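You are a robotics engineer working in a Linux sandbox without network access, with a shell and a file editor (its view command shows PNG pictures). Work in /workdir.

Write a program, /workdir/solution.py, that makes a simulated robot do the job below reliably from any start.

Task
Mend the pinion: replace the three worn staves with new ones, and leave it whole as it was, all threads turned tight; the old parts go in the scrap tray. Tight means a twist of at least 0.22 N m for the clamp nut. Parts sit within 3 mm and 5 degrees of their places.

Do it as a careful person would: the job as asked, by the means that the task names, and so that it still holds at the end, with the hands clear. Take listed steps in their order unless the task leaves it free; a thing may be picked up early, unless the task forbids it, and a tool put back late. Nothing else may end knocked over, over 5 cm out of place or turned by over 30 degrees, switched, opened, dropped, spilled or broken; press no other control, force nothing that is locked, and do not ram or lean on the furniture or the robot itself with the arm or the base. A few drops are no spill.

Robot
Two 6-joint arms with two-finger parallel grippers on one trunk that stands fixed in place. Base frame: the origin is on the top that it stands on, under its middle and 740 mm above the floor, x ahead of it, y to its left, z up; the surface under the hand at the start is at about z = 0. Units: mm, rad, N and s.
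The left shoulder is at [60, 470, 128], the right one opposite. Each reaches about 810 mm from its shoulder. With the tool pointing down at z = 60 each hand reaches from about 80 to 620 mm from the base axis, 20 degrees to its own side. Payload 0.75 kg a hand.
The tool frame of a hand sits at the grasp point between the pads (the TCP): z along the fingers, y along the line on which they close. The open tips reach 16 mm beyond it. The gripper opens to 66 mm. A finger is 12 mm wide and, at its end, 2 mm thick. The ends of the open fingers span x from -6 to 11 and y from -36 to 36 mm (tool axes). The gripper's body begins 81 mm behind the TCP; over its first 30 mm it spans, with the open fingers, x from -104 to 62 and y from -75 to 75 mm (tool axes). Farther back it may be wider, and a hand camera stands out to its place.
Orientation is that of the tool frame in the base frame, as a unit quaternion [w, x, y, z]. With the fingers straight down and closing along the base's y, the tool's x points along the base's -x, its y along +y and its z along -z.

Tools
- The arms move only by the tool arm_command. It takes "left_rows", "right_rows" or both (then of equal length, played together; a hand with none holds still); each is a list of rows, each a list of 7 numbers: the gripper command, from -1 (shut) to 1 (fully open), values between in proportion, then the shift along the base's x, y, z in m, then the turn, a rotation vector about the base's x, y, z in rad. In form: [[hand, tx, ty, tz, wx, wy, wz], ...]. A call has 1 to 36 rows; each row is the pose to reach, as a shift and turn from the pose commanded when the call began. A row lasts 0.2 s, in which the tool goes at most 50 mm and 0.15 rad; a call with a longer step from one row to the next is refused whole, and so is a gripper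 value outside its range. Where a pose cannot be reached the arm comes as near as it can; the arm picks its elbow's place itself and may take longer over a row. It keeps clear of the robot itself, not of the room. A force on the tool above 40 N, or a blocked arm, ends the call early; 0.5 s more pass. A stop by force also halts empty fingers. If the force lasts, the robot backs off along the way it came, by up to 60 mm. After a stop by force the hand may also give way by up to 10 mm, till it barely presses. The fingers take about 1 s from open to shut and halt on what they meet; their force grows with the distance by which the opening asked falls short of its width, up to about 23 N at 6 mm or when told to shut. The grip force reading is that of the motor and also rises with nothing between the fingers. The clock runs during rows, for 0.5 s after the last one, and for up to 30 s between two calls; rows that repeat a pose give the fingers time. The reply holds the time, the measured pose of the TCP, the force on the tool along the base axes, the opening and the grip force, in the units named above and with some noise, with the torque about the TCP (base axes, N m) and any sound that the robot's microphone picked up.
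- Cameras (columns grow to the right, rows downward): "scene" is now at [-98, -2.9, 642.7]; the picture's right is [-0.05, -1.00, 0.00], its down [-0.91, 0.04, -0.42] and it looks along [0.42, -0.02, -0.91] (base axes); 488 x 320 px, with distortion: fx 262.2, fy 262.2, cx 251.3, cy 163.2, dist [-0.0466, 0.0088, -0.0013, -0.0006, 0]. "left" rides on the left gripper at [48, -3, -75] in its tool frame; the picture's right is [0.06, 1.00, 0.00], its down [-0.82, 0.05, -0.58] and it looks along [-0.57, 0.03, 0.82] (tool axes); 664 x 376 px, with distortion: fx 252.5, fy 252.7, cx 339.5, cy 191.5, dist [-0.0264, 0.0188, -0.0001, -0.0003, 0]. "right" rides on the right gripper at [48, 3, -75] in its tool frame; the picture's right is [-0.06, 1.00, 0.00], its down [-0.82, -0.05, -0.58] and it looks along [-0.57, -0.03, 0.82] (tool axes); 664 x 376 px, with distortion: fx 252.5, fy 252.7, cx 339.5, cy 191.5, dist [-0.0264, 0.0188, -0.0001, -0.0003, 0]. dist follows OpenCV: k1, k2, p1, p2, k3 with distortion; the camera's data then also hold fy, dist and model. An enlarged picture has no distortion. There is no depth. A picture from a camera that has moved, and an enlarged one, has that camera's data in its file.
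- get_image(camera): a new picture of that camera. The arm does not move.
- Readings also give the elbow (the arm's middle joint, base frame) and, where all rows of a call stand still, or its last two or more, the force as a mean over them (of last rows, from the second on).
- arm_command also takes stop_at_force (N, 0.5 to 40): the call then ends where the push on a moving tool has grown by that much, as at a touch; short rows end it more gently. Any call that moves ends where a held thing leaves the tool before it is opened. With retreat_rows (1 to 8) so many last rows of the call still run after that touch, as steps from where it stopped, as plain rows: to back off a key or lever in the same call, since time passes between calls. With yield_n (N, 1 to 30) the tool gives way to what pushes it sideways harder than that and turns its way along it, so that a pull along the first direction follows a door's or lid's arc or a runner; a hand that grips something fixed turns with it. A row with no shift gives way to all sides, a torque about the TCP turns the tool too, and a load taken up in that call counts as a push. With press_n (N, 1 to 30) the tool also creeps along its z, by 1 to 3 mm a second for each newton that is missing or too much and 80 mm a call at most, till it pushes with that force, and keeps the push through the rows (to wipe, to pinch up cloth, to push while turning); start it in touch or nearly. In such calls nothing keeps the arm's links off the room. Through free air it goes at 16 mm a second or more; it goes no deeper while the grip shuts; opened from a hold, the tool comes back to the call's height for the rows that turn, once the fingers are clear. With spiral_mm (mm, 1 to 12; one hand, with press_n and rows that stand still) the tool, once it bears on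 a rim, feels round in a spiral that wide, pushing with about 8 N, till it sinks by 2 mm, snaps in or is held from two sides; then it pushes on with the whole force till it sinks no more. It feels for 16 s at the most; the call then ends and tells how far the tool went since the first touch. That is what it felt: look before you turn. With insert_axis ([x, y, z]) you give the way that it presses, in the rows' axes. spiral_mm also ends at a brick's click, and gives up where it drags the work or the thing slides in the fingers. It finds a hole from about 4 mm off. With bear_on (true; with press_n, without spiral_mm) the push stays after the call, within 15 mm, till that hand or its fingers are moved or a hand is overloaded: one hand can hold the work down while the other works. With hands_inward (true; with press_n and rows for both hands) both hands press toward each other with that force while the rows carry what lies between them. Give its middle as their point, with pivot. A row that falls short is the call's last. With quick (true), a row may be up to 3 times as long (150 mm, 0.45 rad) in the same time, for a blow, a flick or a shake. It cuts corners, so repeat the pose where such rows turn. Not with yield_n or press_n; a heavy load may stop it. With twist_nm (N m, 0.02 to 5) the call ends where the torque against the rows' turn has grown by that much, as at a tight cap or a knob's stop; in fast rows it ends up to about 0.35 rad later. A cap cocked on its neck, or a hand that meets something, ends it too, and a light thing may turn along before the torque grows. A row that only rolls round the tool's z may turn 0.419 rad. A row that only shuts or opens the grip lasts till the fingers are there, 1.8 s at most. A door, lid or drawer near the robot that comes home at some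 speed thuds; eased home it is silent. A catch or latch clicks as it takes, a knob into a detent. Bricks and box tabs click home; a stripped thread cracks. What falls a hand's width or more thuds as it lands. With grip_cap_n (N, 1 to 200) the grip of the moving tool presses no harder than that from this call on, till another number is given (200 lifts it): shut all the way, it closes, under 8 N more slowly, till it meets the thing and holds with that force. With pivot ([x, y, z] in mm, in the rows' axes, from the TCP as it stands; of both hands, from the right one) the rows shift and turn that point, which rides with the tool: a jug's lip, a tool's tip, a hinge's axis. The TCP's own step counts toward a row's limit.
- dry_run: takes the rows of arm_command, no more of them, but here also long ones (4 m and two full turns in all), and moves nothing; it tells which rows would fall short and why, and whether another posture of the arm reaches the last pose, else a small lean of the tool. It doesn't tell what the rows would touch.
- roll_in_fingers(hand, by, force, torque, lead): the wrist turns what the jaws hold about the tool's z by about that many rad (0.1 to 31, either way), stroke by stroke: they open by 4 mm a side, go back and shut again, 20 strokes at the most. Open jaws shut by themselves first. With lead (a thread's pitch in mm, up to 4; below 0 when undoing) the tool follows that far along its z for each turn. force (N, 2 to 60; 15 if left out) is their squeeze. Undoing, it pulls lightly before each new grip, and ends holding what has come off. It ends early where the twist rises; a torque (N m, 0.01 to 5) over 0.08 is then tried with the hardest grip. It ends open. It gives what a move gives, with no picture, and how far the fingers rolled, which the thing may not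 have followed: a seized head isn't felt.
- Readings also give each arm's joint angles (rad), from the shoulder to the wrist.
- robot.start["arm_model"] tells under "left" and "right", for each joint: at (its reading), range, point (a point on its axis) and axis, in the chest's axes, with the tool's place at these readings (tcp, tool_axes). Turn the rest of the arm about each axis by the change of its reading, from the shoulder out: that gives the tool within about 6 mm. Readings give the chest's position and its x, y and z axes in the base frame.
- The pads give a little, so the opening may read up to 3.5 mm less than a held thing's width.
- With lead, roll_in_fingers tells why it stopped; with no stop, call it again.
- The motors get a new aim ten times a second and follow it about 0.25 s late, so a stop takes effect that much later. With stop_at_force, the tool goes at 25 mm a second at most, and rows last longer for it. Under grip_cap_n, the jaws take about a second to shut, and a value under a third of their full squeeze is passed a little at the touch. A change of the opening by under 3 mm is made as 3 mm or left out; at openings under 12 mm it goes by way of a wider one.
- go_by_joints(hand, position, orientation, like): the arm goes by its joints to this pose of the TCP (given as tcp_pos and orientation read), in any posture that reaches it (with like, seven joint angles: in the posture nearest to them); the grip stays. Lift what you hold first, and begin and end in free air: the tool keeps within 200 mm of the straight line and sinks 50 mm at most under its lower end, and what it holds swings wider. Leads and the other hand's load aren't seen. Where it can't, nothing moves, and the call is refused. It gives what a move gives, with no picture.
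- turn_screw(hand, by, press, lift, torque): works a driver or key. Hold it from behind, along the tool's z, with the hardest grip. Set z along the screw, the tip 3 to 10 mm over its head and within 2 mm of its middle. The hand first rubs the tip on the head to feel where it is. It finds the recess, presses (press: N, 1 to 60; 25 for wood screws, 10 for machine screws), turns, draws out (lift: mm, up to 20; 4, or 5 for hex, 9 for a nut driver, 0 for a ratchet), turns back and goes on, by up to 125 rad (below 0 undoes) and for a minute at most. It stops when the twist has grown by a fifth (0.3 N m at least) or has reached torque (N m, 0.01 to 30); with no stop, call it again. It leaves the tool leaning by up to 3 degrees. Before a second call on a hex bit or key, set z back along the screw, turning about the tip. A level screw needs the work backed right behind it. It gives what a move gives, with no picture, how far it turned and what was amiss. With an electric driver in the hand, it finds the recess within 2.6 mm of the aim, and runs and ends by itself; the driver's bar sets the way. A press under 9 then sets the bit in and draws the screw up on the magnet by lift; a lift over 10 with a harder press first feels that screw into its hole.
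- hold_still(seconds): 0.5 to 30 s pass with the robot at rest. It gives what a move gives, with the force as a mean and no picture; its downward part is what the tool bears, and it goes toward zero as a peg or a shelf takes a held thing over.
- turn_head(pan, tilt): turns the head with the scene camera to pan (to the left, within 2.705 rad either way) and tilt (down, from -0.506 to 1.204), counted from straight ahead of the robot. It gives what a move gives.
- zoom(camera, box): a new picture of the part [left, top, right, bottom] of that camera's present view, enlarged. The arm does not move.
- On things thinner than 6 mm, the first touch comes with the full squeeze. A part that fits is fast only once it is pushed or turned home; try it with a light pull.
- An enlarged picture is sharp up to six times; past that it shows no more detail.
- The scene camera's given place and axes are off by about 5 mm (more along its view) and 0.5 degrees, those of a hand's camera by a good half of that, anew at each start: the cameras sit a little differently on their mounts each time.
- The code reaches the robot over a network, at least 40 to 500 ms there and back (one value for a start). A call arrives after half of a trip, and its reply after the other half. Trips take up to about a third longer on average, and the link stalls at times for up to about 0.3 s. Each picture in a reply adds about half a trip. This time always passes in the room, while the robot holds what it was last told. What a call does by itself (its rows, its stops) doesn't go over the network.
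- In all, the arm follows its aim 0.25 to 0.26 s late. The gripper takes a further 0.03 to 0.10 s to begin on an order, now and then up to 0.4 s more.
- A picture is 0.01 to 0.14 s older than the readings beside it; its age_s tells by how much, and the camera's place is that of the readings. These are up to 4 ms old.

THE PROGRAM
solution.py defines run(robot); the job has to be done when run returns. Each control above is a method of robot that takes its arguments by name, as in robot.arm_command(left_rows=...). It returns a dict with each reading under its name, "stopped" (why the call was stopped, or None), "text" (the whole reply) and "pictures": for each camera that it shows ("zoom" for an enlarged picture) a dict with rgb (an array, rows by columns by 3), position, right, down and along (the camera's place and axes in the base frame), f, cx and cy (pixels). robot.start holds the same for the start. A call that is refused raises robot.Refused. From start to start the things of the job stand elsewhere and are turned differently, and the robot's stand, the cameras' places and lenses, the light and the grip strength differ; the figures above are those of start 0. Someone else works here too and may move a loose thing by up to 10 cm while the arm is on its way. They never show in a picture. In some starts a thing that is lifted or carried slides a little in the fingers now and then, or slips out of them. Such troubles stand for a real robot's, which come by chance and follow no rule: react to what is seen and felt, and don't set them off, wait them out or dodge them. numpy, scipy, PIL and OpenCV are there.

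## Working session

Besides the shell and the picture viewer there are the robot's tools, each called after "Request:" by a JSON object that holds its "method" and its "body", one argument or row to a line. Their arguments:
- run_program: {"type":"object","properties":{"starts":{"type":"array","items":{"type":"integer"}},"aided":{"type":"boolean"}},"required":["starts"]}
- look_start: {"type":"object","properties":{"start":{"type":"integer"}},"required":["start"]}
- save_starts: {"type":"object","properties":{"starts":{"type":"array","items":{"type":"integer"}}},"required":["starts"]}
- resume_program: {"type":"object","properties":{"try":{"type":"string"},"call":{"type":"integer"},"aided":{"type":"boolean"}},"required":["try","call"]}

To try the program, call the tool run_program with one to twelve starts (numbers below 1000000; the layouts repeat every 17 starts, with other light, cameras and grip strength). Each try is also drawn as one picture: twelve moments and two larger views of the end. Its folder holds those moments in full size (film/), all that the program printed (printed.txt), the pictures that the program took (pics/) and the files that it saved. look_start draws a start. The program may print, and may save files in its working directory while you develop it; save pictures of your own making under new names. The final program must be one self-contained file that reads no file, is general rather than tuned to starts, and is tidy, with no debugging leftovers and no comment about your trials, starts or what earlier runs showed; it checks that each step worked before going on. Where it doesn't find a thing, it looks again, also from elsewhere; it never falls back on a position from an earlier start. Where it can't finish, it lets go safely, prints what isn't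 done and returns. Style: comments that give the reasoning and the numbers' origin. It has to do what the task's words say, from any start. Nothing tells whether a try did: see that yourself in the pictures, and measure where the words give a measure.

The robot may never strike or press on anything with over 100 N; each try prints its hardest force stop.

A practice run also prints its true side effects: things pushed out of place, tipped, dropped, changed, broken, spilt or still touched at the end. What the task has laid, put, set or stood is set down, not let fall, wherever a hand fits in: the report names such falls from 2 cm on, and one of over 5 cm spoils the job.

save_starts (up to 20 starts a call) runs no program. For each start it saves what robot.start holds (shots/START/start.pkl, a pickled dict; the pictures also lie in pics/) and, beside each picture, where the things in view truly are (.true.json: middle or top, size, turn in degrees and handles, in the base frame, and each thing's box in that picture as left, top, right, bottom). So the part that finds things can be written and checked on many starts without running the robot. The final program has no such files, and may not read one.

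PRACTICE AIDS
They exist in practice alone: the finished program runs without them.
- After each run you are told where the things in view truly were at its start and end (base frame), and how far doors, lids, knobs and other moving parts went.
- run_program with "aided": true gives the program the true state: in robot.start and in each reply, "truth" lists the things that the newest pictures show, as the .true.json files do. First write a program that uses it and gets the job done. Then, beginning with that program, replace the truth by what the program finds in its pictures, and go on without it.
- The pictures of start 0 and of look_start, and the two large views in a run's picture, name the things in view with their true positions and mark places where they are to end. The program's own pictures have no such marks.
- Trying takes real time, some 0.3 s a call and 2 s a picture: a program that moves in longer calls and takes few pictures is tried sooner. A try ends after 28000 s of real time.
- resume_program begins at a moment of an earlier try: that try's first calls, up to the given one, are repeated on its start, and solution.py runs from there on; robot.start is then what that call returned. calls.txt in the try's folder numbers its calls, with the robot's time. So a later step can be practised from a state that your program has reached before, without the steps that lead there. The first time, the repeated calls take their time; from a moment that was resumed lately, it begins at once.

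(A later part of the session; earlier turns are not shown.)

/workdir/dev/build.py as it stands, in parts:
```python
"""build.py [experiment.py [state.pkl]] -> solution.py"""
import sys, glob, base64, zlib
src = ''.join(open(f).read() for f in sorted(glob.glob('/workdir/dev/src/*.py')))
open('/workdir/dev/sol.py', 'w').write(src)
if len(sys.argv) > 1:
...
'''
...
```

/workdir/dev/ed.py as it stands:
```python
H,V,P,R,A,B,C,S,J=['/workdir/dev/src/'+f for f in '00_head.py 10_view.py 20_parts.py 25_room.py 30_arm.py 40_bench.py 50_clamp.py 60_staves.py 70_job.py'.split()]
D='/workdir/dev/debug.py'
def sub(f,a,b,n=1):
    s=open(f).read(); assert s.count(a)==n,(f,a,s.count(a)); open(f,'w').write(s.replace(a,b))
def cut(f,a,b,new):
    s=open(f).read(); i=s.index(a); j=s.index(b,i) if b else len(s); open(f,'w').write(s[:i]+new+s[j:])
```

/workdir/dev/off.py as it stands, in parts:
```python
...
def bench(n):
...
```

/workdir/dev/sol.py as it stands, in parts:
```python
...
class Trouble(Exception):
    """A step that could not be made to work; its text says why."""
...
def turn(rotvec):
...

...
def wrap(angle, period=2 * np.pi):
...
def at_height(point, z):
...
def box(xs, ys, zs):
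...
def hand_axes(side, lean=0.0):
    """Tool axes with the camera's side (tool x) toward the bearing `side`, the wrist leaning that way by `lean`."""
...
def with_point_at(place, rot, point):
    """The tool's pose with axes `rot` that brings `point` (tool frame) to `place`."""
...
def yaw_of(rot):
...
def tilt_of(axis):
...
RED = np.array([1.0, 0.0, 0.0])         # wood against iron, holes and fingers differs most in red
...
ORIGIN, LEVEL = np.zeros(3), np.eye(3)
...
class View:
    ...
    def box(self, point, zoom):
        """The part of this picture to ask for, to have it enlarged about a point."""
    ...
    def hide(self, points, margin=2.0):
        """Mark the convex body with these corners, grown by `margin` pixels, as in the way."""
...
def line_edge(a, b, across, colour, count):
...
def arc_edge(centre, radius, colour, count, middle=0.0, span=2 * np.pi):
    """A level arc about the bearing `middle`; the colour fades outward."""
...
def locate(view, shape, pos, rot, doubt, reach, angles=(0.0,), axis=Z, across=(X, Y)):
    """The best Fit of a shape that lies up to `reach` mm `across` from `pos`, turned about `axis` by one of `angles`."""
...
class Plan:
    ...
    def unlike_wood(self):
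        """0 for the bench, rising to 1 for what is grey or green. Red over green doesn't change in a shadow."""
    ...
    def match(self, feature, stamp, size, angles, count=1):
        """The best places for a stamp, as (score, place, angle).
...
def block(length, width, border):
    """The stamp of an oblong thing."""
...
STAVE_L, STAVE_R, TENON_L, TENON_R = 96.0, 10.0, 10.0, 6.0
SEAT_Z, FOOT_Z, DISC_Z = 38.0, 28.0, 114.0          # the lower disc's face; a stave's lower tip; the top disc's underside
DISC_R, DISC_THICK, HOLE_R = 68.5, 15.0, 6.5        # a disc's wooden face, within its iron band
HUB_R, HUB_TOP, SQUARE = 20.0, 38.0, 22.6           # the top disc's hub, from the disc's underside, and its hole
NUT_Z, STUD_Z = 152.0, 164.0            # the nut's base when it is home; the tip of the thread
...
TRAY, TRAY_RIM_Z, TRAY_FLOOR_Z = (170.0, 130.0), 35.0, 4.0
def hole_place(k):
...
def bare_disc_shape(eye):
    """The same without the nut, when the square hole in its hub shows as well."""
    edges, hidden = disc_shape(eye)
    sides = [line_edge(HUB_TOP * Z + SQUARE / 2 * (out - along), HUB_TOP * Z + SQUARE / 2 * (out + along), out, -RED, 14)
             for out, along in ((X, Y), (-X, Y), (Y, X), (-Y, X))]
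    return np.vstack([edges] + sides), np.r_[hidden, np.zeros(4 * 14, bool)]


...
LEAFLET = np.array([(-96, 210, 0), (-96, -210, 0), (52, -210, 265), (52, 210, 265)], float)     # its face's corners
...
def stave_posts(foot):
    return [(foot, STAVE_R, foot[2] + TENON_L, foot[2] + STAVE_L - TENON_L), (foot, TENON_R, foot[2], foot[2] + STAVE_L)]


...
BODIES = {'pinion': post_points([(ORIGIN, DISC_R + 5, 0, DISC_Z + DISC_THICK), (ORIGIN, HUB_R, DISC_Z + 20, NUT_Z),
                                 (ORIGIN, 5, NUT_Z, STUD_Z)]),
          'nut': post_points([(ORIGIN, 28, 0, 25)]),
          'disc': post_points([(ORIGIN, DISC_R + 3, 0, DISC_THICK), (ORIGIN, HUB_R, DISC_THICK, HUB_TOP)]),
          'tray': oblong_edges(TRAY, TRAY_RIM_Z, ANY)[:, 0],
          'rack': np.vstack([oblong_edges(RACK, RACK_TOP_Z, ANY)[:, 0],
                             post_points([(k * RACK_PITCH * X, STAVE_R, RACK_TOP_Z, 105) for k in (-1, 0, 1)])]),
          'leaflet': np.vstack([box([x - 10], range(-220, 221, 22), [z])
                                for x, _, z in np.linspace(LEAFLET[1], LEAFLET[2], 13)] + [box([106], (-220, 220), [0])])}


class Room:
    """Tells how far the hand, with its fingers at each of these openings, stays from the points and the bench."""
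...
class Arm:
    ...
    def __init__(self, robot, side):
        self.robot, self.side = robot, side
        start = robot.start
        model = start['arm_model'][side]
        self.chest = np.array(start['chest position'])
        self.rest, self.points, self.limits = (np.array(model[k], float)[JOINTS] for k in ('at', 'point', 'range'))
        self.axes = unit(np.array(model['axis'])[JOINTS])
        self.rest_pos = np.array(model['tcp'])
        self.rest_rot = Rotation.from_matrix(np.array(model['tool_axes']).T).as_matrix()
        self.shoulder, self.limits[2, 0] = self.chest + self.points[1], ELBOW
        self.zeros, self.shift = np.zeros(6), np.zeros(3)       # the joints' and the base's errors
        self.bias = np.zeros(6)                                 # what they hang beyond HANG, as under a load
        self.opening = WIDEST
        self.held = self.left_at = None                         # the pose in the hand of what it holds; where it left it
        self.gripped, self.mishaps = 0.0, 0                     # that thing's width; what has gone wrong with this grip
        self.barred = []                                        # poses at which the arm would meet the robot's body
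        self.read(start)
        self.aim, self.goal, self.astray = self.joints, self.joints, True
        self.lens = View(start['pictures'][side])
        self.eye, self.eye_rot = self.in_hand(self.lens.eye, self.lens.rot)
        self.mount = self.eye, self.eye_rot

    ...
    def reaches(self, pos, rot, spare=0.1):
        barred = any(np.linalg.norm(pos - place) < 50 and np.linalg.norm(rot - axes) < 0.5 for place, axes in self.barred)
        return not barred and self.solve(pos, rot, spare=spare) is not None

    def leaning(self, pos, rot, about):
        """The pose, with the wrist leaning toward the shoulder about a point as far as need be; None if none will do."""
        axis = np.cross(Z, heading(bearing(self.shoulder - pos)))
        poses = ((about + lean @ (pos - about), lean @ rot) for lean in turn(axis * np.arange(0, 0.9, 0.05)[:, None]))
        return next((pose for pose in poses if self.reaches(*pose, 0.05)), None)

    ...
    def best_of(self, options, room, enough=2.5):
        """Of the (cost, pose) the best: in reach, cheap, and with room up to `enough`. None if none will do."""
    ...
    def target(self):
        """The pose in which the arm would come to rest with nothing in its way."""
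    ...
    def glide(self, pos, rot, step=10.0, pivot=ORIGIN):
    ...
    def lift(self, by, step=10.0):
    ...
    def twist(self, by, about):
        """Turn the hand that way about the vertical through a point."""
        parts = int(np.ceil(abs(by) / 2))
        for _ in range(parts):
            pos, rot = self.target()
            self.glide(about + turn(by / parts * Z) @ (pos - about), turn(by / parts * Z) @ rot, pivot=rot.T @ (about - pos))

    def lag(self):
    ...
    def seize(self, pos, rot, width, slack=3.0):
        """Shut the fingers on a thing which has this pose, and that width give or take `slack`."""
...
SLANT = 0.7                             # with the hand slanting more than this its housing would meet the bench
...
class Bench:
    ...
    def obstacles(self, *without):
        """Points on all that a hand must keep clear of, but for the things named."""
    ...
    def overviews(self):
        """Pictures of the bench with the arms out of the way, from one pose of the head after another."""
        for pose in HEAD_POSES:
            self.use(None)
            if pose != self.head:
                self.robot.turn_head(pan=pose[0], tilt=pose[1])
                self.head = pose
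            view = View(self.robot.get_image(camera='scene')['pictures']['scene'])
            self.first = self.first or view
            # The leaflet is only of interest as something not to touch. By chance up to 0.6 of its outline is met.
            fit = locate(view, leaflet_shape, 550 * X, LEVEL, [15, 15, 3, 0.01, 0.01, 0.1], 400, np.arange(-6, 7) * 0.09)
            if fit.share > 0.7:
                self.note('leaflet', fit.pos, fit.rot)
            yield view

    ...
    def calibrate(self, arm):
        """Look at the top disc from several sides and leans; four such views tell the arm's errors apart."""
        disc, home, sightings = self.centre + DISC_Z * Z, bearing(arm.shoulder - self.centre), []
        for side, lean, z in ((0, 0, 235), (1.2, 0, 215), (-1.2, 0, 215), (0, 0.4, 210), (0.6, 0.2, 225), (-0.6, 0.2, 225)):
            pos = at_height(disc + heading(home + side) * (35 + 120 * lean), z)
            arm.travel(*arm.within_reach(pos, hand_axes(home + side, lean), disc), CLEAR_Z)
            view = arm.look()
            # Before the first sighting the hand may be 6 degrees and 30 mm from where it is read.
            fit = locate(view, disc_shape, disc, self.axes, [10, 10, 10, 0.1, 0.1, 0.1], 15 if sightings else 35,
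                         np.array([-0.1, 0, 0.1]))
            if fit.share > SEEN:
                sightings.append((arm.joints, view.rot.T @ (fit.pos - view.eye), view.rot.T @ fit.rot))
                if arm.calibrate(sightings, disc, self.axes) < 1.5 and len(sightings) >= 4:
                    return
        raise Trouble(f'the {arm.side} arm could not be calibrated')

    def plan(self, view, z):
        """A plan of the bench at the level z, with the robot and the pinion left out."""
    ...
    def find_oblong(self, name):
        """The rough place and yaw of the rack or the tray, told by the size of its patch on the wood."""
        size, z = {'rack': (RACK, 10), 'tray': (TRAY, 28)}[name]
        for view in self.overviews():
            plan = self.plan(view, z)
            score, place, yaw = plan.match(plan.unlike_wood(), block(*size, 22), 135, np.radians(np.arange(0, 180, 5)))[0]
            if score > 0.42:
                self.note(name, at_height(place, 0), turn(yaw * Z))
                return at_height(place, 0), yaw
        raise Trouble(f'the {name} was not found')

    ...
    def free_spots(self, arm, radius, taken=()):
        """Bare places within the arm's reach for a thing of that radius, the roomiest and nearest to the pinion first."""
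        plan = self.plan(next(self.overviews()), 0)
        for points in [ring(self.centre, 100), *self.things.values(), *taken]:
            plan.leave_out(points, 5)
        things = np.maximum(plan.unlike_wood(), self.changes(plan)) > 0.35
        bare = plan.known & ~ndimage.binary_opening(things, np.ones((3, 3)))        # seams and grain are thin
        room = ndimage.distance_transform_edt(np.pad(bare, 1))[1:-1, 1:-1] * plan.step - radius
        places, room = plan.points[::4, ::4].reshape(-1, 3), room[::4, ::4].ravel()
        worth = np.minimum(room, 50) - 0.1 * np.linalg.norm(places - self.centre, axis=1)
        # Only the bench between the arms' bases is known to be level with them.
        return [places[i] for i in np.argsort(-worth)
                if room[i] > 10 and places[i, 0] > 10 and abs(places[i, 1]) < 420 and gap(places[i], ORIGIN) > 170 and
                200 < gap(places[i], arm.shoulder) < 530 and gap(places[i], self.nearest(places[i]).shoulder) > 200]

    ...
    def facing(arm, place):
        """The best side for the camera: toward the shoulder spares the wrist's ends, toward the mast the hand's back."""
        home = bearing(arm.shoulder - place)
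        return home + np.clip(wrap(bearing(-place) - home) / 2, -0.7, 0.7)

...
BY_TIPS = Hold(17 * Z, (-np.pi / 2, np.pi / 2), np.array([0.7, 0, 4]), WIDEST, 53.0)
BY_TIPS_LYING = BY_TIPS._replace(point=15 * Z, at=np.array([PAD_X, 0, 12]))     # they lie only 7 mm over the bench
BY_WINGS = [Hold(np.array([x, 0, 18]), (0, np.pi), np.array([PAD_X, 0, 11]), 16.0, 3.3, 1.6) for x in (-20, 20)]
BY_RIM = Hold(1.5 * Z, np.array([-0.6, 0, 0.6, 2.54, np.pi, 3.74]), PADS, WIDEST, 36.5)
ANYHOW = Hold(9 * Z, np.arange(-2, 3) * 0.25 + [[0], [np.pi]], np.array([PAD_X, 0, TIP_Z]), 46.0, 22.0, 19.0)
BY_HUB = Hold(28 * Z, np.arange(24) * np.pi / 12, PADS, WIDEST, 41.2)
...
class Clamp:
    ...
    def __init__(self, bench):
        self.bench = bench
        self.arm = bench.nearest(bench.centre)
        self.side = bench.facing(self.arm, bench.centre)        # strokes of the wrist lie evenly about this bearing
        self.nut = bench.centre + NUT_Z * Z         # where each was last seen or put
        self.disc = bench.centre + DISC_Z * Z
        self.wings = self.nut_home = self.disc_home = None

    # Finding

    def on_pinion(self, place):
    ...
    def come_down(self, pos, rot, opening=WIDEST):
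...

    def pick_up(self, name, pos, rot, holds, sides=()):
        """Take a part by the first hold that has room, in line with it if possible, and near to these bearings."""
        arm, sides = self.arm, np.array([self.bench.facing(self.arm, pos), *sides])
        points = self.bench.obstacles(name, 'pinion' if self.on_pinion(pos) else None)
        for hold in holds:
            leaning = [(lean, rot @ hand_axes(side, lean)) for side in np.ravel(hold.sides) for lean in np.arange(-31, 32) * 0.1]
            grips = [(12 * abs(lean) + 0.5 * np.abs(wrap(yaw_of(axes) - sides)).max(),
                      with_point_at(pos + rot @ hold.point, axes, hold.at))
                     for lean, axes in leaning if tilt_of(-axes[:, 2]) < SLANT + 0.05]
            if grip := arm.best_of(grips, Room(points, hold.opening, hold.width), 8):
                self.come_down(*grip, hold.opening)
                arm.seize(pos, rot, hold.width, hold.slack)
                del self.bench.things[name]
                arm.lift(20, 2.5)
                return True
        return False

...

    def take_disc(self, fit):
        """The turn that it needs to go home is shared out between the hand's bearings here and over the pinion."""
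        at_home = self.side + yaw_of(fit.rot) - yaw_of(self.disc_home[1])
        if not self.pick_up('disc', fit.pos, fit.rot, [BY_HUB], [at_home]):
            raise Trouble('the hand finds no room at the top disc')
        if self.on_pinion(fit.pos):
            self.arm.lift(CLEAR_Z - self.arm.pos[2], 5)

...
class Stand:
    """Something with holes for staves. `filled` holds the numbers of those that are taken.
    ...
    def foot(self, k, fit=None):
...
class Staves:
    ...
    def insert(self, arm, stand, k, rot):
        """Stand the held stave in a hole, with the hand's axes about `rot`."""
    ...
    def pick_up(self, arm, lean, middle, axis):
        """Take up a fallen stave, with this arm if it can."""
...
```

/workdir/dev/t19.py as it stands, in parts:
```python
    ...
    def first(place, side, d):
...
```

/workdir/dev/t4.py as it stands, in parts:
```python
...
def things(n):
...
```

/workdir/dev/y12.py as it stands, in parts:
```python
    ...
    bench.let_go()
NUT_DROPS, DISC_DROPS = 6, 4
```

```bash
cd /workdir && sed -n 258,267p dev/src/10_view.py && echo ---- && cat dev/src/60_staves.py
```

```text
    maps = [np.clip(slopes[i] - 1.5 * np.abs(slopes[i - 4]), 0, 0.12) * view.clear for i in range(16)]
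    return np.array([cv2.GaussianBlur(cv2.dilate(m, spot), (0, 0), slack / 2) for m in maps])


def locate(view, shape, pos, rot, doubt, reach, angles=(0.0,), axis=Z, across=(X, Y)):
    """The best Fit of a shape that lies up to `reach` mm `across` from `pos`, turned about `axis` by one of `angles`."""
    step = max(1.5, reach / 16)
    steps = np.arange(-int(reach / step), int(reach / step) + 1) * step
    shifts = steps[:, None, None] * across[0] + steps[:, None] * across[1]
    maps, scores = {}, []
----


# ---------------------------------------------------------------------------------------------------------------
# The staves

STAVE_HOLD = 79.0                       # the pads' height above its lower tip; any lower and they meet its neighbours
STAVE_WIDTH, STAVE_OPENING = 18.4, 26.0             # the opening as read with a stave, and that to get round one
HOVER = 25.0                            # a stave is lined up this far above its seat
STANDING = [3, 3, 2, 0.01, 0.01, 0.001]             # the doubt about a stave that stands in a hole,
FALLEN = [4, 4, 5, 0.15, 0.15, 0.15]                # and about one that has left the fingers
MAST = [(ORIGIN, 55, 0, 70)] + [(ORIGIN, 26, z, z + 50) for z in range(70, 400, 50)]   # it is as grey as a worn stave
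STEEPEST = -1.15                        # a stave gripped with more lean than this can't be stood in the rack


def stave_grip(foot, axes, side, lean):
    """The hand's pose on a stave that has this lower tip and these axes; `side` and `lean` count in the stave's."""
    return with_point_at(foot + STAVE_HOLD * axes[:, 2], axes @ hand_axes(side, lean), PADS)


def lean_on(axis):
    """The hand's lean on a stave whose axis points that way in the tool frame."""
    return np.arctan2(-axis[0], -axis[2])


def hide_posts(view, posts, pos=ORIGIN, rot=LEVEL):
    for foot, radius, low, high in posts:
        view.hide(pos + np.vstack([ring(at_height(foot, z), radius + 1, 12) for z in (low, high)]) @ rot.T)


def stands_at(view, foot):
    """Whether a stave stands in the hole where its lower tip would be at `foot`."""
    fit = locate(view, stave_shape, foot, LEVEL, [3, 3, 4, 0.05, 0.05, 0.001], 6)
    return fit.share > SEEN and np.linalg.norm(fit.pos - foot) < 4.5


def stave_like(view, place):
    """From 0 to 1 for each pixel: less red than the bench, neither dark nor the rack's dull green, and narrow."""
    logs, clear = np.log(view.soft), view.clear > 0.5
    redness = logs[..., 0] - logs[..., 1]
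    red, green, blue = (logs - np.median(logs[clear & (redness > np.median(redness[clear]))], 0)).transpose(2, 0, 1)
    # Against the bench a new stave has 0.13 to 0.45 more green than red, and a worn one 0.3; the rack is dimmer.
    like = np.clip((green - red - 0.08) / 0.1, 0, 1) * (red > np.where(1.6 * green - 0.6 * blue - red > 0.18, -0.05, -0.6))
    spot = cv2.getStructuringElement(cv2.MORPH_ELLIPSE, (int(40 * view.scale(place)),) * 2)
    return cv2.morphologyEx(cv2.GaussianBlur(like.astype(np.float32), (0, 0), 1), cv2.MORPH_TOPHAT, spot)


def loose_stave(views, place):
    """The Fit, about its middle, of a stave that lies any way within 100 mm of the place; None if there is none."""
    votes = [cv2.GaussianBlur((2.5 * stave_like(view, place) - 1.5) * view.clear, (0, 0), 4) for view in views]

    def support(points):
        """1 for each view that has a stave's colour there, -1.5 for each that has another."""
        return sum(sample(vote, view.pixels(points)) for vote, view in zip(votes, views))
    steps, rises = np.arange(-100, 101, 4), (np.arange(300) + 0.5) / 300
    points = at_height(place, 0) + box(steps, steps, range(10, 110, 4))
    middles = points[np.argsort(-support(points))[:500]]
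    axes = np.array([np.sqrt(1 - z * z) * heading(2.4 * i) + z * Z for i, z in enumerate(rises)])   # an even spiral
    scores, fits = support(middles[:, None, None] + axes[:, None] * np.linspace(-46, 46, 9)[:, None]).mean(2), []
    while scores.max() > 1.1 and len(fits) < 12:
        i, j = np.unravel_index(scores.argmax(), scores.shape)
        # A shoulder is easily taken for a tip, so each line is tried at three places along it.
        fits += [Fit(views, middle_shape, middles[i] + slide * axes[j], upright(axes[j]).T, FALLEN, 6)
                 for slide in (-7, 0, 7)]
        scores[np.ix_(np.linalg.norm(middles - middles[i], axis=1) < 10, np.abs(axes @ axes[j]) > 0.98)] = 0
    return max((fit for fit in fits if fit.share > SEEN), key=lambda fit: fit.count, default=None)


class Stand:
    """Something with holes for staves. `filled` holds the numbers of those that are taken.

    In its own frame, `feet` are the places of the staves' lower tips, `edges` is its outline, `posts` are what else
    on it hides things, and `body` are points on its surface.
    """

    def __init__(self, name, feet, edges, posts, body):
        self.name, self.feet, self.edges, self.posts, self.body = name, feet, edges, posts, body
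        self.filled = set(range(len(feet)))
        self.pos, self.rot = None, LEVEL

    def empty(self):
        return [] if self.pos is None else sorted(set(range(len(self.feet))) - self.filled)

    def foot(self, k, fit=None):
        return (fit or self).pos + (fit or self).rot @ self.feet[k]

    def staves(self, without=None):
        return [post for k in self.filled - {without} for post in stave_posts(self.feet[k])]

    def points(self, without=None):
        if self.pos is None:
            return np.zeros((0, 3))
        return self.pos + np.vstack([self.body] + [post_points([post]) for post in self.staves(without)]) @ self.rot.T

    def shape(self, eye):
        edges = np.vstack([self.edges] + [stave_edges(foot, eye) if k in self.filled else
                                          arc_edge(foot + TENON_L * Z, HOLE_R - 0.1, -RED, 40)
                                          for k, foot in enumerate(self.feet)])
        return edges, in_shadow_of(self.posts + self.staves(), edges, eye)

    def see(self, view):
        fit = Fit([view], self.shape, self.pos, self.rot, [1.5, 1.5, 2, 0.01, 0.01, 0.02], 4)
        if fit.share < SEEN:
            raise Mishap(f'the {self.name} does not look as it should')
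        return fit


def open_pinion(pos, rot):
    """The lower disc on its plate, with the square arbor, its taper and the stud."""
    body = np.vstack([post_points([(ORIGIN, 5.0, 150.0, STUD_Z), (ORIGIN, DISC_R + 1, 0.0, SEAT_Z)]),
                      box((-11, 0, 11), (-11, 0, 11), range(143, 40, -8)), box((-8.5, 0, 8.5), (-8.5, 0, 8.5), [150])])
    stand = Stand('opened pinion', [hole_place(k) + FOOT_Z * Z for k in range(8)],
                  arc_edge(SEAT_Z * Z, DISC_R, RED, 160), [(ORIGIN, 14.0, 0.0, 150.0), (ORIGIN, 5.0, 0.0, STUD_Z)], body)
    stand.pos, stand.rot = pos, rot
    return stand


def stave_rack():
    edges = oblong_edges(RACK_BAR, RACK_TOP_Z, ANY)
    return Stand('rack', [slot * RACK_PITCH * X + (RACK_TOP_Z - TENON_L) * Z for slot in (-1, 0, 1)], edges, [],
                 edges[:, 0])


class Staves:
    """Carries the worn staves from the opened pinion to the tray, and new ones from the rack to the pinion."""

    def __init__(self, bench):
        self.bench = bench
        self.cage, self.rack = open_pinion(bench.centre, bench.axes), stave_rack()
        self.tray, self.sound, self.scrapped = None, None, 0        # its place and yaw; the holes with good staves
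        self.carrier = None     # while a stave is under way, the arm that holds it or held it last

    def find_worn(self):
        """The worn staves are the three greyest, by red over blue on their tops, which no shadow changes."""
        centre = self.bench.centre
        arm = self.bench.nearest(centre)
        for side in self.bench.facing(arm, centre) + np.array([0, 1.0, -1.0]):
            view = self.bench.look_down(arm, centre + DISC_Z * Z, side, 190, 1.5)
            fit, warmth = self.cage.see(view), []
            for k in range(8):
                colours = view.colours(ring(self.cage.foot(k, fit) + (STAVE_L - TENON_L) * Z, 8))
                warmth.append(np.median(np.log(colours[:, 0] / colours[:, 2])) if len(colours) > 8 else np.nan)
            if np.isfinite(warmth).all() and np.argmax(np.diff(np.sort(warmth))) == 2:
                self.sound = set(np.argsort(warmth)[3:].tolist())
                return
        raise Trouble('three worn staves could not be told from the others')

    # Gripping

    def best_grip(self, arm, grips, *points):
        """The pinion and the rack count with the staves that they have now, so their points are given."""
        points = np.vstack([self.bench.obstacles('pinion', 'rack'), *points])
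        return arm.best_of(grips, Room(points, STAVE_OPENING, 2 * STAVE_R))

    def grip_in_cage(self, arm, k, leans=np.arange(-10, 7) * 0.05):
        """The fingers close along the ring, give or take 25 degrees, with the camera outside it."""
        foot = self.cage.foot(k)
        return self.best_grip(arm, [(abs(skew) + 2.5 * abs(lean),
                                     stave_grip(foot, LEVEL, bearing(foot - self.cage.pos) + skew, lean))
                                    for skew in np.arange(-4, 5) * 0.1 for lean in leans], self.cage.points(k))

    def grip_in_rack(self, arm, k, lean, changes=(0.0,)):
        """From any side, with that lean or at a cost with another."""
        foot = self.rack.foot(k)
        return self.best_grip(arm, [(0.5 * abs(skew) + 20 * abs(change),
                                     stave_grip(foot, LEVEL, self.bench.facing(arm, foot) + skew, lean + change))
                                    for skew in np.arange(-12, 13) * 0.25 for change in changes],
                              self.rack.points(k), self.cage.points())

    def take(self, arm, grip, foot, axes=LEVEL, doubt=STANDING):
        """Grip the stave that is at about that pose, and lift it clear."""
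        if grip is None:
            raise Mishap(f'the {arm.side} hand finds no room at a stave')
        pos, rot = grip
        arm.opening = STAVE_OPENING
        self.bench.use(arm).travel(pos + 35 * way_out(rot), rot, CLEAR_Z)
        fit = locate(arm.look(foot + 70 * axes[:, 2], 2), stave_shape, foot, axes, doubt, 8)
        if fit.share < SEEN:
            raise Mishap('the stave was not seen')
        pos = pos + fit.pos - foot + (fit.rot - axes)[:, 2] * STAVE_HOLD
        arm.place(pos + 32 * way_out(rot), rot, point=PADS)
        arm.lower(pos, rot)
        arm.seize(fit.pos, fit.rot, STAVE_WIDTH)
        self.carrier = arm

    def draw(self, arm, stand, k, grip):
        """Take a stave out of its hole."""
        self.take(arm, grip, stand.foot(k))
        stand.filled.discard(k)
        arm.lift(HOVER, 3)

    @staticmethod
    def see_held(arm, view):
        """Find how the stave lies in the hand, and mask it in the view."""
        arm.see_held(view, stave_shape)
        hide_posts(view, stave_posts(ORIGIN), *arm.in_base(*arm.held))

    # Putting down

    def insert(self, arm, stand, k, rot):
        """Stand the held stave in a hole, with the hand's axes about `rot`."""
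        arm.travel(*arm.holding_at(stand.foot(k) + (HOVER + 10) * Z, rot), CARRY_Z)     # 10 in case it has slid
        view, lean = arm.look(stand.foot(k) + 60 * Z, 1.7), lean_on(arm.held[1][:, 2])
        self.see_held(arm, view)
        if abs(lean_on(arm.held[1][:, 2]) - lean) > 0.1:
            raise Mishap('the stave has swivelled in the fingers, which calls for another approach')
        foot = stand.foot(k, stand.see(view))
        arm.place(*arm.holding_at(foot + (TENON_L + 7) * Z, rot), 0.7, arm.held[0], 6)
        for height in (3, -4):
            arm.glide(*arm.holding_at(foot + height * Z, rot), 2.5)
            if arm.lag()[2] > 3.5 - min(height, 0):
                arm.jiggle()
            if arm.lag()[2] > 4.5 - min(height, 0):
                raise Mishap(f'the stave does not go into its hole in the {stand.name}')
        arm.ease()
        arm.see_held(arm.look(foot + 60 * Z, 1.7), stave_shape)
        if np.linalg.norm(arm.in_base(*arm.held)[0] - foot) > 6:
            raise Mishap(f'the stave has missed its hole in the {stand.name}')
        arm.fingers(STAVE_OPENING)
        arm.lift(35, 5)
        if not stands_at(arm.look(foot + 70 * Z, 2), foot):
            raise Mishap(f'the stave does not stand in its hole in the {stand.name}')
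        stand.filled.add(k)
        self.carrier = None

    def laying(self, arm, middle, side):
        """The poses that lay the held stave down along `side`, or None if the hand has no room for them.

        With the stave's tip on the floor the hand sinks in an arc about that, and the stave swivels between the pads
        until its middle is 10 mm from lying.
        """
        length, lean = np.linalg.norm(arm.held[0] - PADS), lean_on(arm.held[1][:, 2])
        tip, tilt = middle - heading(side) * 46 + 3 * Z, np.clip(-lean, 0.4, 1.45)
        poses = [with_point_at(tip + length * (np.cos(a) * Z + np.sin(a) * heading(side)), hand_axes(side, b), PADS)
                 for a, b in np.linspace((tilt, lean + tilt), (max(tilt, 1.22), 0.15), 5)]
        room = Room(self.bench.obstacles())
        return poses if all(arm.reaches(*pose) and room.at(*pose) > 15 for pose in poses) else None

    @staticmethod
    def lay(arm, poses):
        pos, rot = poses[0]
        arm.travel(pos + 45 * Z, rot, 200)
        for pose in poses:
            arm.glide(*pose, 5)
        arm.fingers(32)
        arm.lift(50)

    # A stave that has left the fingers

    def see_fallen(self, place):
        """Look round a place for a stave that is neither in a known hole nor in the tray."""
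        views = []
        for view in self.bench.look_round(at_height(place, 70 if gap(place, self.cage.pos) < DISC_R else 30)):
            for stand in (self.cage, self.rack):
                hide_posts(view, stand.posts + stand.staves(), stand.pos, stand.rot)
            hide_posts(view, MAST)
            if self.tray:
                view.hide(self.tray[0] + box((-0.5, 0.5), (-0.5, 0.5), (0, 1)) * (*TRAY, TRAY_RIM_Z) @ turn(self.tray[1] * Z).T)
            views.append(view)
            # Only the pinion can hide a stave from three sides.
            if len(views) >= 3 and ((fit := loose_stave(views, place)) or gap(place, self.cage.pos) > 110):
                return fit
        return loose_stave(views, place) if len(views) == 2 else None

    def fell_into_hole(self):
        """Whether the stave has dropped into the hole that it was over. If so, it is no longer under way."""
        arm = self.carrier
        for stand, k in [(stand, k) for stand in (self.cage, self.rack) for k in stand.empty()]:
            if gap(foot := stand.foot(k), arm.left_at) < 15:
                side = bearing(foot - stand.pos) if stand is self.cage else self.bench.facing(arm, foot)
                if stands_at(self.bench.look_down(arm, foot + 70 * Z, side, 150, 2), foot):
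                    stand.filled.add(k)
                    self.carrier = None
        return not self.carrier

    def find_fallen(self):
        """The middle and the axis of the stave that is under way; None if it is nowhere to be seen."""
        bench = self.bench
        if self.rack.pos is None:       # or the staves in it might be taken for the fallen one
            self.find_rack()
            self.see_rack(bench.nearest(self.rack.pos))
        for places in (bench.likely_places('stave', self.carrier.left_at, Plan.pale_strips, block(80, 16, 16), 65, 10),
                       bench.nooks()):
            for place in places:
                if fit := self.see_fallen(place):
                    return fit.pos, fit.rot[:, 2]
        return None

    def grip_fallen(self, arm, middle, axis, lean):
        """Near either end, with as little slant and as near to that lean as the things about it allow."""
        grips = []
        for up in (axis, -axis):
            for side in bearing(up) + np.arange(24) * np.pi / 12:
                for own in np.arange(-15, 4) * 0.1:
                    pos, rot = stave_grip(middle - STAVE_L / 2 * up, upright(up).T, side, own)
                    slant = tilt_of(-rot[:, 2])
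                    # Close to the bench both fingertips must be level.
                    if slant < SLANT + 0.05 and up[2] > -0.3 and (pos[2] > 25 or abs(rot[2, 1]) < 0.1):
                        grips.append((slant + 2 * abs(own - lean), (pos, rot)))
        return self.best_grip(arm, grips, self.cage.points(), self.rack.points())

    def pick_up(self, arm, lean, middle, axis):
        """Take up a fallen stave, with this arm if it can."""
        for helper in sorted(self.bench.arms, key=lambda other: other is not arm):
            if grip := self.grip_fallen(helper, middle, axis, lean):
                up = axis * np.sign((grip[0] - middle) @ axis)
                self.take(helper, grip, middle - STAVE_L / 2 * up, upright(up).T, FALLEN)
                helper.lift(HOVER, 3)
                return
        raise Trouble('neither hand can get at a stave that has fallen')

    def hand_to(self, arm):
        """If the wrong hand has the stave, or has it badly, lay it on the bench for this arm to take anew."""
        if self.carrier is arm and lean_on(arm.held[1][:, 2]) > STEEPEST and arm.mishaps < 5:
            return
        for spot in self.bench.free_spots(arm, 55):
            side = self.bench.facing(arm, spot)
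            if arm.reaches(spot + 40 * Z + 30 * heading(side), hand_axes(side, 0.55)):
                if poses := self.laying(self.carrier, spot, side) or self.laying(self.carrier, spot, side + np.pi):
                    self.lay(self.bench.use(self.carrier), poses)
                    raise Mishap('the stave had to be laid down')
        raise Trouble('there is no place to pass a stave from hand to hand')

    # Out

    def see_tray(self, arm):
        """Check that the tray is where it was, and find its exact place."""
        place, yaw = self.tray
        side = self.bench.facing(arm, place)        # from this far, all four sides of it show beyond the fingers
        view = self.bench.look_down(arm, place + TRAY_RIM_Z * Z - 45 * heading(side), side, 380, height=CARRY_Z)
        if arm.held:
            self.see_held(arm, view)
        fit = locate(view, tray_shape, place, turn(yaw * Z), [4, 4, 2, 0.01, 0.01, 0.1], 15, np.radians([-5, 0, 5]))
        if fit.share < 0.75:            # two of its four sides can be met by chance
            self.tray = None
            raise Mishap('the tray is not where it was')
        self.tray = fit.pos, yaw_of(fit.rot)
        self.bench.note('tray', fit.pos, fit.rot)

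    def into_tray(self, arm):
        """The poses for laying the held stave in the next of three lanes, which all run one way if they can."""
        (place, yaw), ways = self.tray, []
        # The wrist leans toward the robot rather than toward whatever stands behind the tray.
        for quarter in sorted(range(4), key=lambda i: np.cos(yaw + i * np.pi / 2) + 0.6 * (i % 2)):
            across = 45 * heading(yaw) if quarter % 2 else 31 * heading(yaw + np.pi / 2)
            ways.append([self.laying(arm, place + lane * across + TRAY_FLOOR_Z * Z, yaw + quarter * np.pi / 2)
                         for lane in (-1, 1, 0)])
        lanes = min(ways, key=lambda lanes: lanes.count(None))
        if lanes.count(None) == 3:
            raise Trouble('the hand finds no room over the tray')
        return lanes[self.scrapped] or next(poses for poses in lanes if poses)

    def scrap(self):
        """Bring one more worn stave into the tray."""
        self.tray = self.tray or self.bench.find_oblong('tray')
        arm = self.bench.nearest(self.tray[0])
        if self.carrier and not self.carrier.held and not self.fell_into_hole():
            if found := self.find_fallen():
                self.pick_up(arm, 0.0, *found)
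            elif gap(self.carrier.left_at, self.tray[0]) < 170:     # let go by the tray and nowhere outside it
                self.carrier, self.scrapped = None, self.scrapped + 1
                return
            else:
                raise Trouble('a worn stave has slipped from the fingers and was not found')
        if not self.carrier:
            k = min(self.cage.filled - self.sound)
            self.draw(arm, self.cage, k, self.grip_in_cage(arm, k))
        self.hand_to(arm)
        self.see_tray(arm)
        self.lay(arm, self.into_tray(arm))
        self.see_tray(arm)              # held to the last and let go inside it, the stave can be nowhere else
        self.carrier, self.scrapped = None, self.scrapped + 1

    # In

    def find_rack(self):
        """Its yaw is kept near the last one, so that its holes keep their numbers."""
        self.rack.pos, yaw = self.bench.find_oblong('rack')
        self.rack.rot = turn(wrap(yaw - yaw_of(self.rack.rot), np.pi) * Z) @ self.rack.rot

    def see_rack(self, arm):
        rack = self.rack
        side = self.bench.facing(arm, rack.pos)
        side += wrap(yaw_of(rack.rot) + np.pi / 2 - side, np.pi)        # its length across the picture
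        view = self.bench.look_down(arm, rack.pos + 50 * Z - 20 * heading(side), side, 260, 1.5,
                                    CARRY_Z if arm.held else CLEAR_Z)
        if arm.held:
            self.see_held(arm, view)
        fit = locate(view, rack.shape, rack.pos, rack.rot, [3, 3, 3, 0.01, 0.01, 0.1], 20, np.radians([-5, 0, 5]))
        if fit.share < 0.68:            # shifted by one hole, over half of it would still fit
            rack.pos = None
            raise Mishap('the rack is not where it was')
        rack.pos, rack.rot = fit.pos, fit.rot
        self.bench.note('rack', fit.pos, fit.rot)

    def renew(self, count):
        """Bring the number of staves in the pinion up to `count`."""
        if self.rack.pos is None:
            self.find_rack()
        arm, k = self.bench.nearest(self.rack.pos), min(self.cage.empty())
        if not (grip := self.grip_in_cage(arm, k)):
            raise Trouble(f'the {arm.side} hand finds no room at a hole')
        lean = lean_on(grip[1][2])
        if self.carrier and not self.carrier.held and not self.fell_into_hole():
            if not (found := self.find_fallen()):
                raise Trouble('a new stave has slipped from the fingers and was not found')
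            self.pick_up(arm, lean, *found)
        if len(self.cage.filled) == count:
            return
        if not self.carrier:
            self.see_rack(arm)
            slot = min(self.rack.filled)
            self.draw(arm, self.rack, slot, self.grip_in_rack(arm, slot, lean, np.arange(-4, 5) * 0.05))
        self.hand_to(arm)
        lean = lean_on(arm.held[1][:, 2])
        if arm.mishaps < 3 and (grip := self.grip_in_cage(arm, k, lean + np.array([-0.04, 0, 0.04]))):
            self.insert(arm, self.cage, k, grip[1])
            return
        self.see_rack(arm)
        for slot in self.rack.empty():
            if grip := self.grip_in_rack(arm, slot, lean):
                self.insert(arm, self.rack, slot, grip[1])
                raise Mishap('the stave had to be stood in the rack for a better grip')
        raise Trouble('a new stave is held so that it can be stood nowhere')
```

```bash
cd /workdir && cp -r dev/src dev/src_045 && cat > /tmp/e1.py <<'EOF'
import sys; sys.path.insert(0,'/workdir/dev')
from ed import *
cut(C, "    def pick_up(self, name, pos, rot, holds, sides=()):", "    def take_disc(self, fit):", '''    def pick_up(self, name, pos, rot, hold, sides=()):
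        """Take a part by this hold if there is room, in line with it if possible, and near to these bearings."""
        arm, sides = self.arm, np.array([self.bench.facing(self.arm, pos), *sides])
        points = self.bench.obstacles(name, 'pinion' if self.on_pinion(pos) else None)
        leaning = [(lean, rot @ hand_axes(side, lean))
                   for side in np.ravel(hold.sides) for lean in np.arange(-31, 32) * 0.1]
        grips = [(12 * abs(lean) + 0.5 * np.abs(wrap(yaw_of(axes) - sides)).max(),
                  with_point_at(pos + rot @ hold.point, axes, hold.at))
                 for lean, axes in leaning if tilt_of(-axes[:, 2]) < SLANT + 0.05]
        if not (grip := arm.best_of(grips, Room(points, hold.opening, hold.width), 8)):
            return False
        self.come_down(*grip, hold.opening)
        arm.seize(pos, rot, hold.width, hold.slack)
        del self.bench.things[name]
        arm.lift(20, 2.5)
        return True

    def take_nut(self, fit):
        """Take it by the first hold that has room; the last, across its cone as it comes, will do for moving it.

        Something unforeseen may be in the fingers' way, so a hold that has failed twice gives place to the next.
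        """
        tilt, cone = tilt_of(fit.rot[:, 2]), at_height(fit.pos + 7 * fit.rot[:, 2], self.nut[2])
        holds = [BY_TIPS, *BY_WINGS] if tilt < 1 else [BY_TIPS_LYING] + [BY_RIM] * int(tilt > 2.5)
        ways = [(fit.pos, fit.rot, hold) for hold in holds] + [(cone, turn(self.wings * Z), ANYHOW)]
        first, self.failures = self.failures // 2 % len(ways), self.failures + 1
        if not any(self.pick_up('nut', *way) for way in ways[first:] + ways[:first]):
            raise Trouble('the hand finds no room at the nut')
        self.failures = 0

''')
sub(C, "[BY_HUB], [at_home]", "BY_HUB, [at_home]")
sub(C, "        self.wings = self.nut_home = self.disc_home = None\n", "        self.wings = self.nut_home = self.disc_home = None\n        self.failures = 0       # tries at picking up the nut since the last one that worked\n")
# long lines
sub(V, '''"""The best Fit of a shape that lies up to `reach` mm `across` from `pos`, turned about `axis` by one of `angles`."""''',
       '''"""The best Fit of a shape up to `reach` mm `across` from `pos`, and turned about `axis` by one of `angles`."""''')
sub(P, "SEAT_Z, FOOT_Z, DISC_Z = 38.0, 28.0, 114.0          # the lower disc's face; a stave's lower tip; the top disc's underside",
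       "SEAT_Z, FOOT_Z = 38.0, 28.0             # the lower disc's face; a stave's lower tip\nDISC_Z = 114.0                          # the top disc's underside")
sub(P, '''    sides = [line_edge(HUB_TOP * Z + SQUARE / 2 * (out - along), HUB_TOP * Z + SQUARE / 2 * (out + along), out, -RED, 14)
''', '''    top, half = HUB_TOP * Z, SQUARE / 2
    sides = [line_edge(top + half * (out - along), top + half * (out + along), out, -RED, 14)
''')
sub(P, '''    return [(foot, STAVE_R, foot[2] + TENON_L, foot[2] + STAVE_L - TENON_L), (foot, TENON_R, foot[2], foot[2] + STAVE_L)]
''', '''    low, high = foot[2], foot[2] + STAVE_L
    return [(foot, STAVE_R, low + TENON_L, high - TENON_L), (foot, TENON_R, low, high)]
''')
sub(R, '''          'leaflet': np.vstack([box([x - 10], range(-220, 221, 22), [z])
                                for x, _, z in np.linspace(LEAFLET[1], LEAFLET[2], 13)] + [box([106], (-220, 220), [0])])}
''', '''          'leaflet': np.vstack([box([106], (-220, 220), [0])] +
                               [box([x - 10], range(-220, 221, 22), [z]) for x, _, z in np.linspace(*LEAFLET[1:3], 13)])}
''')
sub(A, "# the pose in the hand of what it holds; where it left it", "# the held thing's pose in the hand; where it left it")
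sub(A, '''        barred = any(np.linalg.norm(pos - place) < 50 and np.linalg.norm(rot - axes) < 0.5 for place, axes in self.barred)
''', '''        barred = any(np.linalg.norm(pos - place) < 50 and np.linalg.norm(rot - axes) < 0.5
                     for place, axes in self.barred)
''')
sub(A, '''"""The pose, with the wrist leaning toward the shoulder about a point as far as need be; None if none will do."""''',
       '''"""The pose with the wrist leaning toward the shoulder, about a point, as far as need be; or else None."""''')
sub(A, '''        parts = int(np.ceil(abs(by) / 2))
        for _ in range(parts):
            pos, rot = self.target()
            self.glide(about + turn(by / parts * Z) @ (pos - about), turn(by / parts * Z) @ rot, pivot=rot.T @ (about - pos))
''', '''        parts = int(np.ceil(abs(by) / 2))
        for _ in range(parts):
            (pos, rot), part = self.target(), turn(by / parts * Z)
            self.glide(about + part @ (pos - about), part @ rot, pivot=rot.T @ (about - pos))
''')
sub(B, '''            fit = locate(view, leaflet_shape, 550 * X, LEVEL, [15, 15, 3, 0.01, 0.01, 0.1], 400, np.arange(-6, 7) * 0.09)
''', '''            fit = locate(view, leaflet_shape, 550 * X, LEVEL, [15, 15, 3, 0.01, 0.01, 0.1], 400,
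                         np.arange(-6, 7) * 0.09)
''')
sub(B, '''        for side, lean, z in ((0, 0, 235), (1.2, 0, 215), (-1.2, 0, 215), (0, 0.4, 210), (0.6, 0.2, 225), (-0.6, 0.2, 225)):
''', '''        for side, lean, z in ((0, 0, 235), (1.2, 0, 215), (-1.2, 0, 215), (0, 0.4, 210),
                              (0.6, 0.2, 225), (-0.6, 0.2, 225)):
''')
sub(B, '''            score, place, yaw = plan.match(plan.unlike_wood(), block(*size, 22), 135, np.radians(np.arange(0, 180, 5)))[0]
''', '''            score, place, yaw = plan.match(plan.unlike_wood(), block(*size, 22), 135, np.arange(36) * np.pi / 36)[0]
''')
sub(B, '''"""Bare places within the arm's reach for a thing of that radius, the roomiest and nearest to the pinion first."""''',
       '''"""Bare places in the arm's reach for a thing of that radius, the roomiest and nearest the pinion first."""''')
sub(B, '''"""The best side for the camera: toward the shoulder spares the wrist's ends, toward the mast the hand's back."""''',
       '''"""The camera's best side: toward the shoulder spares the wrist's ends, toward the mast the hand's back."""''')
sub(S, '''    like = np.clip((green - red - 0.08) / 0.1, 0, 1) * (red > np.where(1.6 * green - 0.6 * blue - red > 0.18, -0.05, -0.6))
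''', '''    greenish = 1.6 * green - 0.6 * blue - red > 0.18
    like = np.clip((green - red - 0.08) / 0.1, 0, 1) * (red > np.where(greenish, -0.05, -0.6))
''')
sub(S, '''    stand = Stand('opened pinion', [hole_place(k) + FOOT_Z * Z for k in range(8)],
                  arc_edge(SEAT_Z * Z, DISC_R, RED, 160), [(ORIGIN, 14.0, 0.0, 150.0), (ORIGIN, 5.0, 0.0, STUD_Z)], body)
''', '''    stand = Stand('opened pinion', [hole_place(k) + FOOT_Z * Z for k in range(8)],
                  arc_edge(SEAT_Z * Z, DISC_R, RED, 160),
                  [(ORIGIN, 14.0, 0.0, 150.0), (ORIGIN, 5.0, 0.0, STUD_Z)], body)
''')
sub(S, '''                view.hide(self.tray[0] + box((-0.5, 0.5), (-0.5, 0.5), (0, 1)) * (*TRAY, TRAY_RIM_Z) @ turn(self.tray[1] * Z).T)
''', '''                corners = box((-0.5, 0.5), (-0.5, 0.5), (0, 1)) * (*TRAY, TRAY_RIM_Z)
                view.hide(self.tray[0] + corners @ turn(self.tray[1] * Z).T)
''')
EOF
python3 /tmp/e1.py && awk 'length > 120 {print FILENAME": "FNR": "length}' dev/src/*.py; python3 dev/build.py dev/y12.py && cd dev && python3 -c "
import sol; print(sol.BODIES['leaflet'].shape, sol.BODIES['leaflet'].min(0), sol.BODIES['leaflet'].max(0))"; cat /workdir/dev/debug.py | head -120
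```

```text
dev/src/25_room.py: 50: 121
(275, 3) [-106. -220.    0.] [106. 220. 265.]


# ---- development only ----
import pickle, traceback, base64
np.set_printoptions(linewidth=220, suppress=True, precision=2)
PNG = True; TXT = []; VIEWS = []; CLOCK = [0, 0]
def say(*a): TXT.append(f'[{CLOCK[0]} {CLOCK[1]:.0f}s] ' + ' '.join(f'{x:.2f}' if isinstance(x, (float, np.floating)) else str(x) for x in a))
def keep(tag, view, **extra):
    ok, png = cv2.imencode('.png', view.rgb.astype(np.uint8)) if PNG else cv2.imencode('.jpg', view.rgb.astype(np.uint8), [1, 93])
    VIEWS.append(dict(tag=tag, call=CLOCK[0], png=png, eye=view.eye, rot=view.rot, focal=view.focal, centre=view.centre, dist=view.dist,
                      clear=np.packbits(view.clear > .5), **extra))
def dump():
    pickle.dump(VIEWS, open('views.pkl', 'wb')); open('say.txt', 'w').write('\n'.join(TXT) + '\n')
class Spy:
    def __init__(s, robot): s._r = robot; s.start = robot.start; s.Refused = robot.Refused; s.truth = robot.start.get('truth')
    def __getattr__(s, name):
        if name.startswith('_'): raise AttributeError(name)
        def call(**k):
            r = getattr(s._r, name)(**k); CLOCK[0] += 1; CLOCK[1] = r.get('clock', CLOCK[1]); s.last = r
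            if 'truth' in r: s.truth = r['truth']
            if r.get('stopped'): say('STOPPED', name, r['stopped'])
            odd = [l for l in r['text'].split('\n') if not any(l.startswith(p) for p in ('clock', 'left_', 'right_', 'chest', 'head', 'left joints', 'right joints', 'taken')) and 'it has an f' not in l]
            if odd: say('TEXT', name, odd)
            return r
        return call
def truth(robot, name): return [t for t in robot.truth if t['name'] == name]
def tell(tag, a):
    p, R = a.target()
    say(tag, a.side[0], 'pos', a.pos, 'defl', a.pos - p, np.degrees(rotvec(a.rot @ R.T)), 'w', a.width, 'f', np.array(a.reply[a.side + '_force']), 't', a.torque, 'j7', a.joints[5])
def scene_zoom(robot, point, zoom=5, tag='scene'):
    v = View(robot.get_image(camera='scene')['pictures']['scene']) if not hasattr(scene_zoom, 'v') else scene_zoom.v
    scene_zoom.v = v
    z = View(robot.zoom(camera='scene', box=v.box(point, zoom))['pictures']['zoom']); keep(tag, z); return z
def state_save(name, obj):
    class P(pickle.Pickler):
        def persistent_id(s, o): return 'robot' if isinstance(o, Spy) else ('cls:' + o.__name__ if isinstance(o, type) and globals().get(o.__name__) is o and o.__module__ == View.__module__ else None)
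        def reducer_override(s, o):
            if type(o).__module__ == View.__module__ and not isinstance(o, (type, Spy)) and hasattr(o, '__dict__') and not callable(o):
                return (object.__new__, (type(o),), o.__dict__)
            return NotImplemented
    P(open(f'state_{name}_{CLOCK[0]}.pkl', 'wb')).dump(obj); say('CHECKPOINT', name)
def state_load(robot, path):
    class U(pickle.Unpickler):
        def persistent_load(s, i): return robot if i == 'robot' else globals()[i[4:]]
    import io, zlib
    return U(io.BytesIO(zlib.decompress(base64.b64decode(STATE)))).load()

LAST = {}
import sys as _sys, time as _time
def _caller(d=2):
    f = _sys._getframe(d)
    while f.f_code.co_name.startswith(('<', '_')) and f.f_back: f = f.f_back
    return f.f_code.co_name + '<' + f.f_back.f_code.co_name
def _report(view, shape, fit, pos, rot, who):
    if who.startswith('loose_stave') and (fit.share < .45 or LAST.get('f') is fit): return
    LAST['f'] = fit
    if shape is leaflet_shape: return say('LEAFLET', fit.pos, f'{fit.share:.2f}')
    say('FIT', who, fit.pos, 'moved', fit.pos - pos, np.degrees(rotvec(fit.rot @ rot.T)), f'share {fit.share:.2f} n {fit.count}')
    if who.startswith('loose_stave'): return
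    if VIEWS and VIEWS[-1].get('id') == id(view.rgb) and VIEWS[-1]['call'] == CLOCK[0] and np.allclose(VIEWS[-1]['eye'], view.eye):
        VIEWS[-1]['pts'] = np.vstack([VIEWS[-1]['pts'], posed(view, shape, fit.pos, fit.rot)[:, 0]])
    else: keep(who.split('<')[0], view, pts=posed(view, shape, fit.pos, fit.rot)[:, 0], id=id(view.rgb), prior=(pos, rot), fit=(fit.pos, fit.rot))
_locate = locate; _inside = [0]
def locate(view, shape, pos, rot, *a, **k):
    _inside[0] += 1
    try: fit = _locate(view, shape, pos, rot, *a, **k)
    finally: _inside[0] -= 1
    _report(view, shape, fit, pos, rot, _caller()); return fit
_fit = Fit.__init__
def _init(self, view, shape, pos, rot, *a, **k):
    _fit(self, view, shape, pos, rot, *a, **k)
    if not _inside[0]:
        for v in view: _report(v, shape, self, pos, rot, _caller())
Fit.__init__ = _init
def _trace(cls, name, after):
    f = getattr(cls, name)
    def _g(self, *a, **k):
        c0 = CLOCK[0]; r = f(self, *a, **k); after(self, a, k, r, CLOCK[0] - c0, _caller()); return r
    _g.__name__ = name
    setattr(cls, name, _g)
def _arm(name):
    def _after(a, args, k, r, n, who):
        if who.split('<')[0] in ('lift', 'lower', 'place', 'touch', 'twist', 'travel', 'ease'): return
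        say(f'  {a.side[0]}.{name}', *[x for x in args[:1] if np.ndim(x) == 0], f'({n})', who.split('<')[0], 'pos', a.pos.round(1), 'lag', a.lag().round(1), 'w', a.width, f'tz {a.torque[2]:.2f}', '' if r is None else r)
    _trace(Arm, name, _after)
for _n in ('place', 'lift', 'lower', 'glide', 'roll', 'twist', 'touch', 'fingers', 'jiggle', 'travel', 'ease', 'creep'): _arm(_n)
_trace(Arm, 'calibrate', lambda a, args, k, r, n, who: say('CAL', a.side, r, np.degrees(a.zeros), a.shift, a.eye))
_trace(Arm, 'best_of', lambda s, args, k, r, n, who: say('GRIP', who, s.side, *(['None'] if r is None else [r[0], 'side', np.degrees(yaw_of(r[1])), 'lean', np.degrees(lean_on(r[1][2])), 'room', args[1].at(*r)])))
_trace(Bench, 'free_spots', lambda s, args, k, r, n, who: say('SPOTS', len(r), r[:1]))
_trace(Bench, 'find_oblong', lambda s, args, k, r, n, who: say('OBLONG', args[0], r[0], np.degrees(r[1])))

_mishap = Trouble.__init__
def _tinit(self, *a): Exception.__init__(self, *a); say('!!', type(self).__name__, *a, _caller())
Trouble.__init__ = _tinit
_attempt = attempt
def attempt(bench, step, *d):
    say('==', step.__name__, *d, f'real {_time.time() - _T0:.0f}')
    OBJ[type(step.__self__).__name__] = step.__self__
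    if CHECK and not (bench.out and bench.out.held): state_save(step.__name__ + ''.join(map(str, d)), (bench, OBJ.get('Clamp'), OBJ.get('Staves')))
    return _attempt(bench, step, *d)
_T0 = _time.time(); OBJ = {}; CHECK = True
_trace(Arm, 'see_held', lambda a, args, k, r, n, who: say('HELD', a.held[0], np.degrees(rotvec(upright(-a.held[1][:, 2])))))
#_trace(Arm, 'seize', lambda a, args, k, r, n, who: say('SEIZED', a.held[0], np.degrees(rotvec(upright(-a.held[1][:, 2])))))

_over = Bench.overviews
def _overviews(self):
    for v in _over(self):
        keep('overview', v); yield v
Bench.overviews = _overviews

_loose = loose_stave
def loose_stave(views, place):
    fit = _loose(views, place)
    for v in views: keep('fallen', v, place=place, **({'pts': posed(v, middle_shape, fit.pos, fit.rot)[:, 0]} if fit else {}))
    say('LOOSE', place, len(views), *([fit.pos, fit.rot[:, 2], fit.share] if fit else ['none'])); return fit
```

```bash
cd /workdir && cat > /tmp/e2.py <<'EOF'
import sys; sys.path.insert(0,'/workdir/dev')
from ed import *
sub(R, '''          'leaflet': np.vstack([box([106], (-220, 220), [0])] +
                               [box([x - 10], range(-220, 221, 22), [z]) for x, _, z in np.linspace(*LEAFLET[1:3], 13)])}
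''', '''          'leaflet': np.vstack([box([x - 10], range(-220, 221, 22), [z]) for x, _, z in np.linspace(*LEAFLET[1:3], 13)]
                               + [box([106], (-220, 220), [0])])}
''')
EOF
python3 /tmp/e2.py; awk 'length > 120 {print FILENAME": "FNR": "length}' dev/src/*.py; sed 's/^NUT_DROPS, DISC_DROPS = 6, 4/NUT_DROPS, DISC_DROPS = 6, 0/' dev/y12.py > dev/y13.py && python3 dev/build.py dev/y13.py && tail -3 dev/y13.py
```

```text
    print(*out); say('OUT', *out)
    bench.let_go()
NUT_DROPS, DISC_DROPS = 6, 0
```

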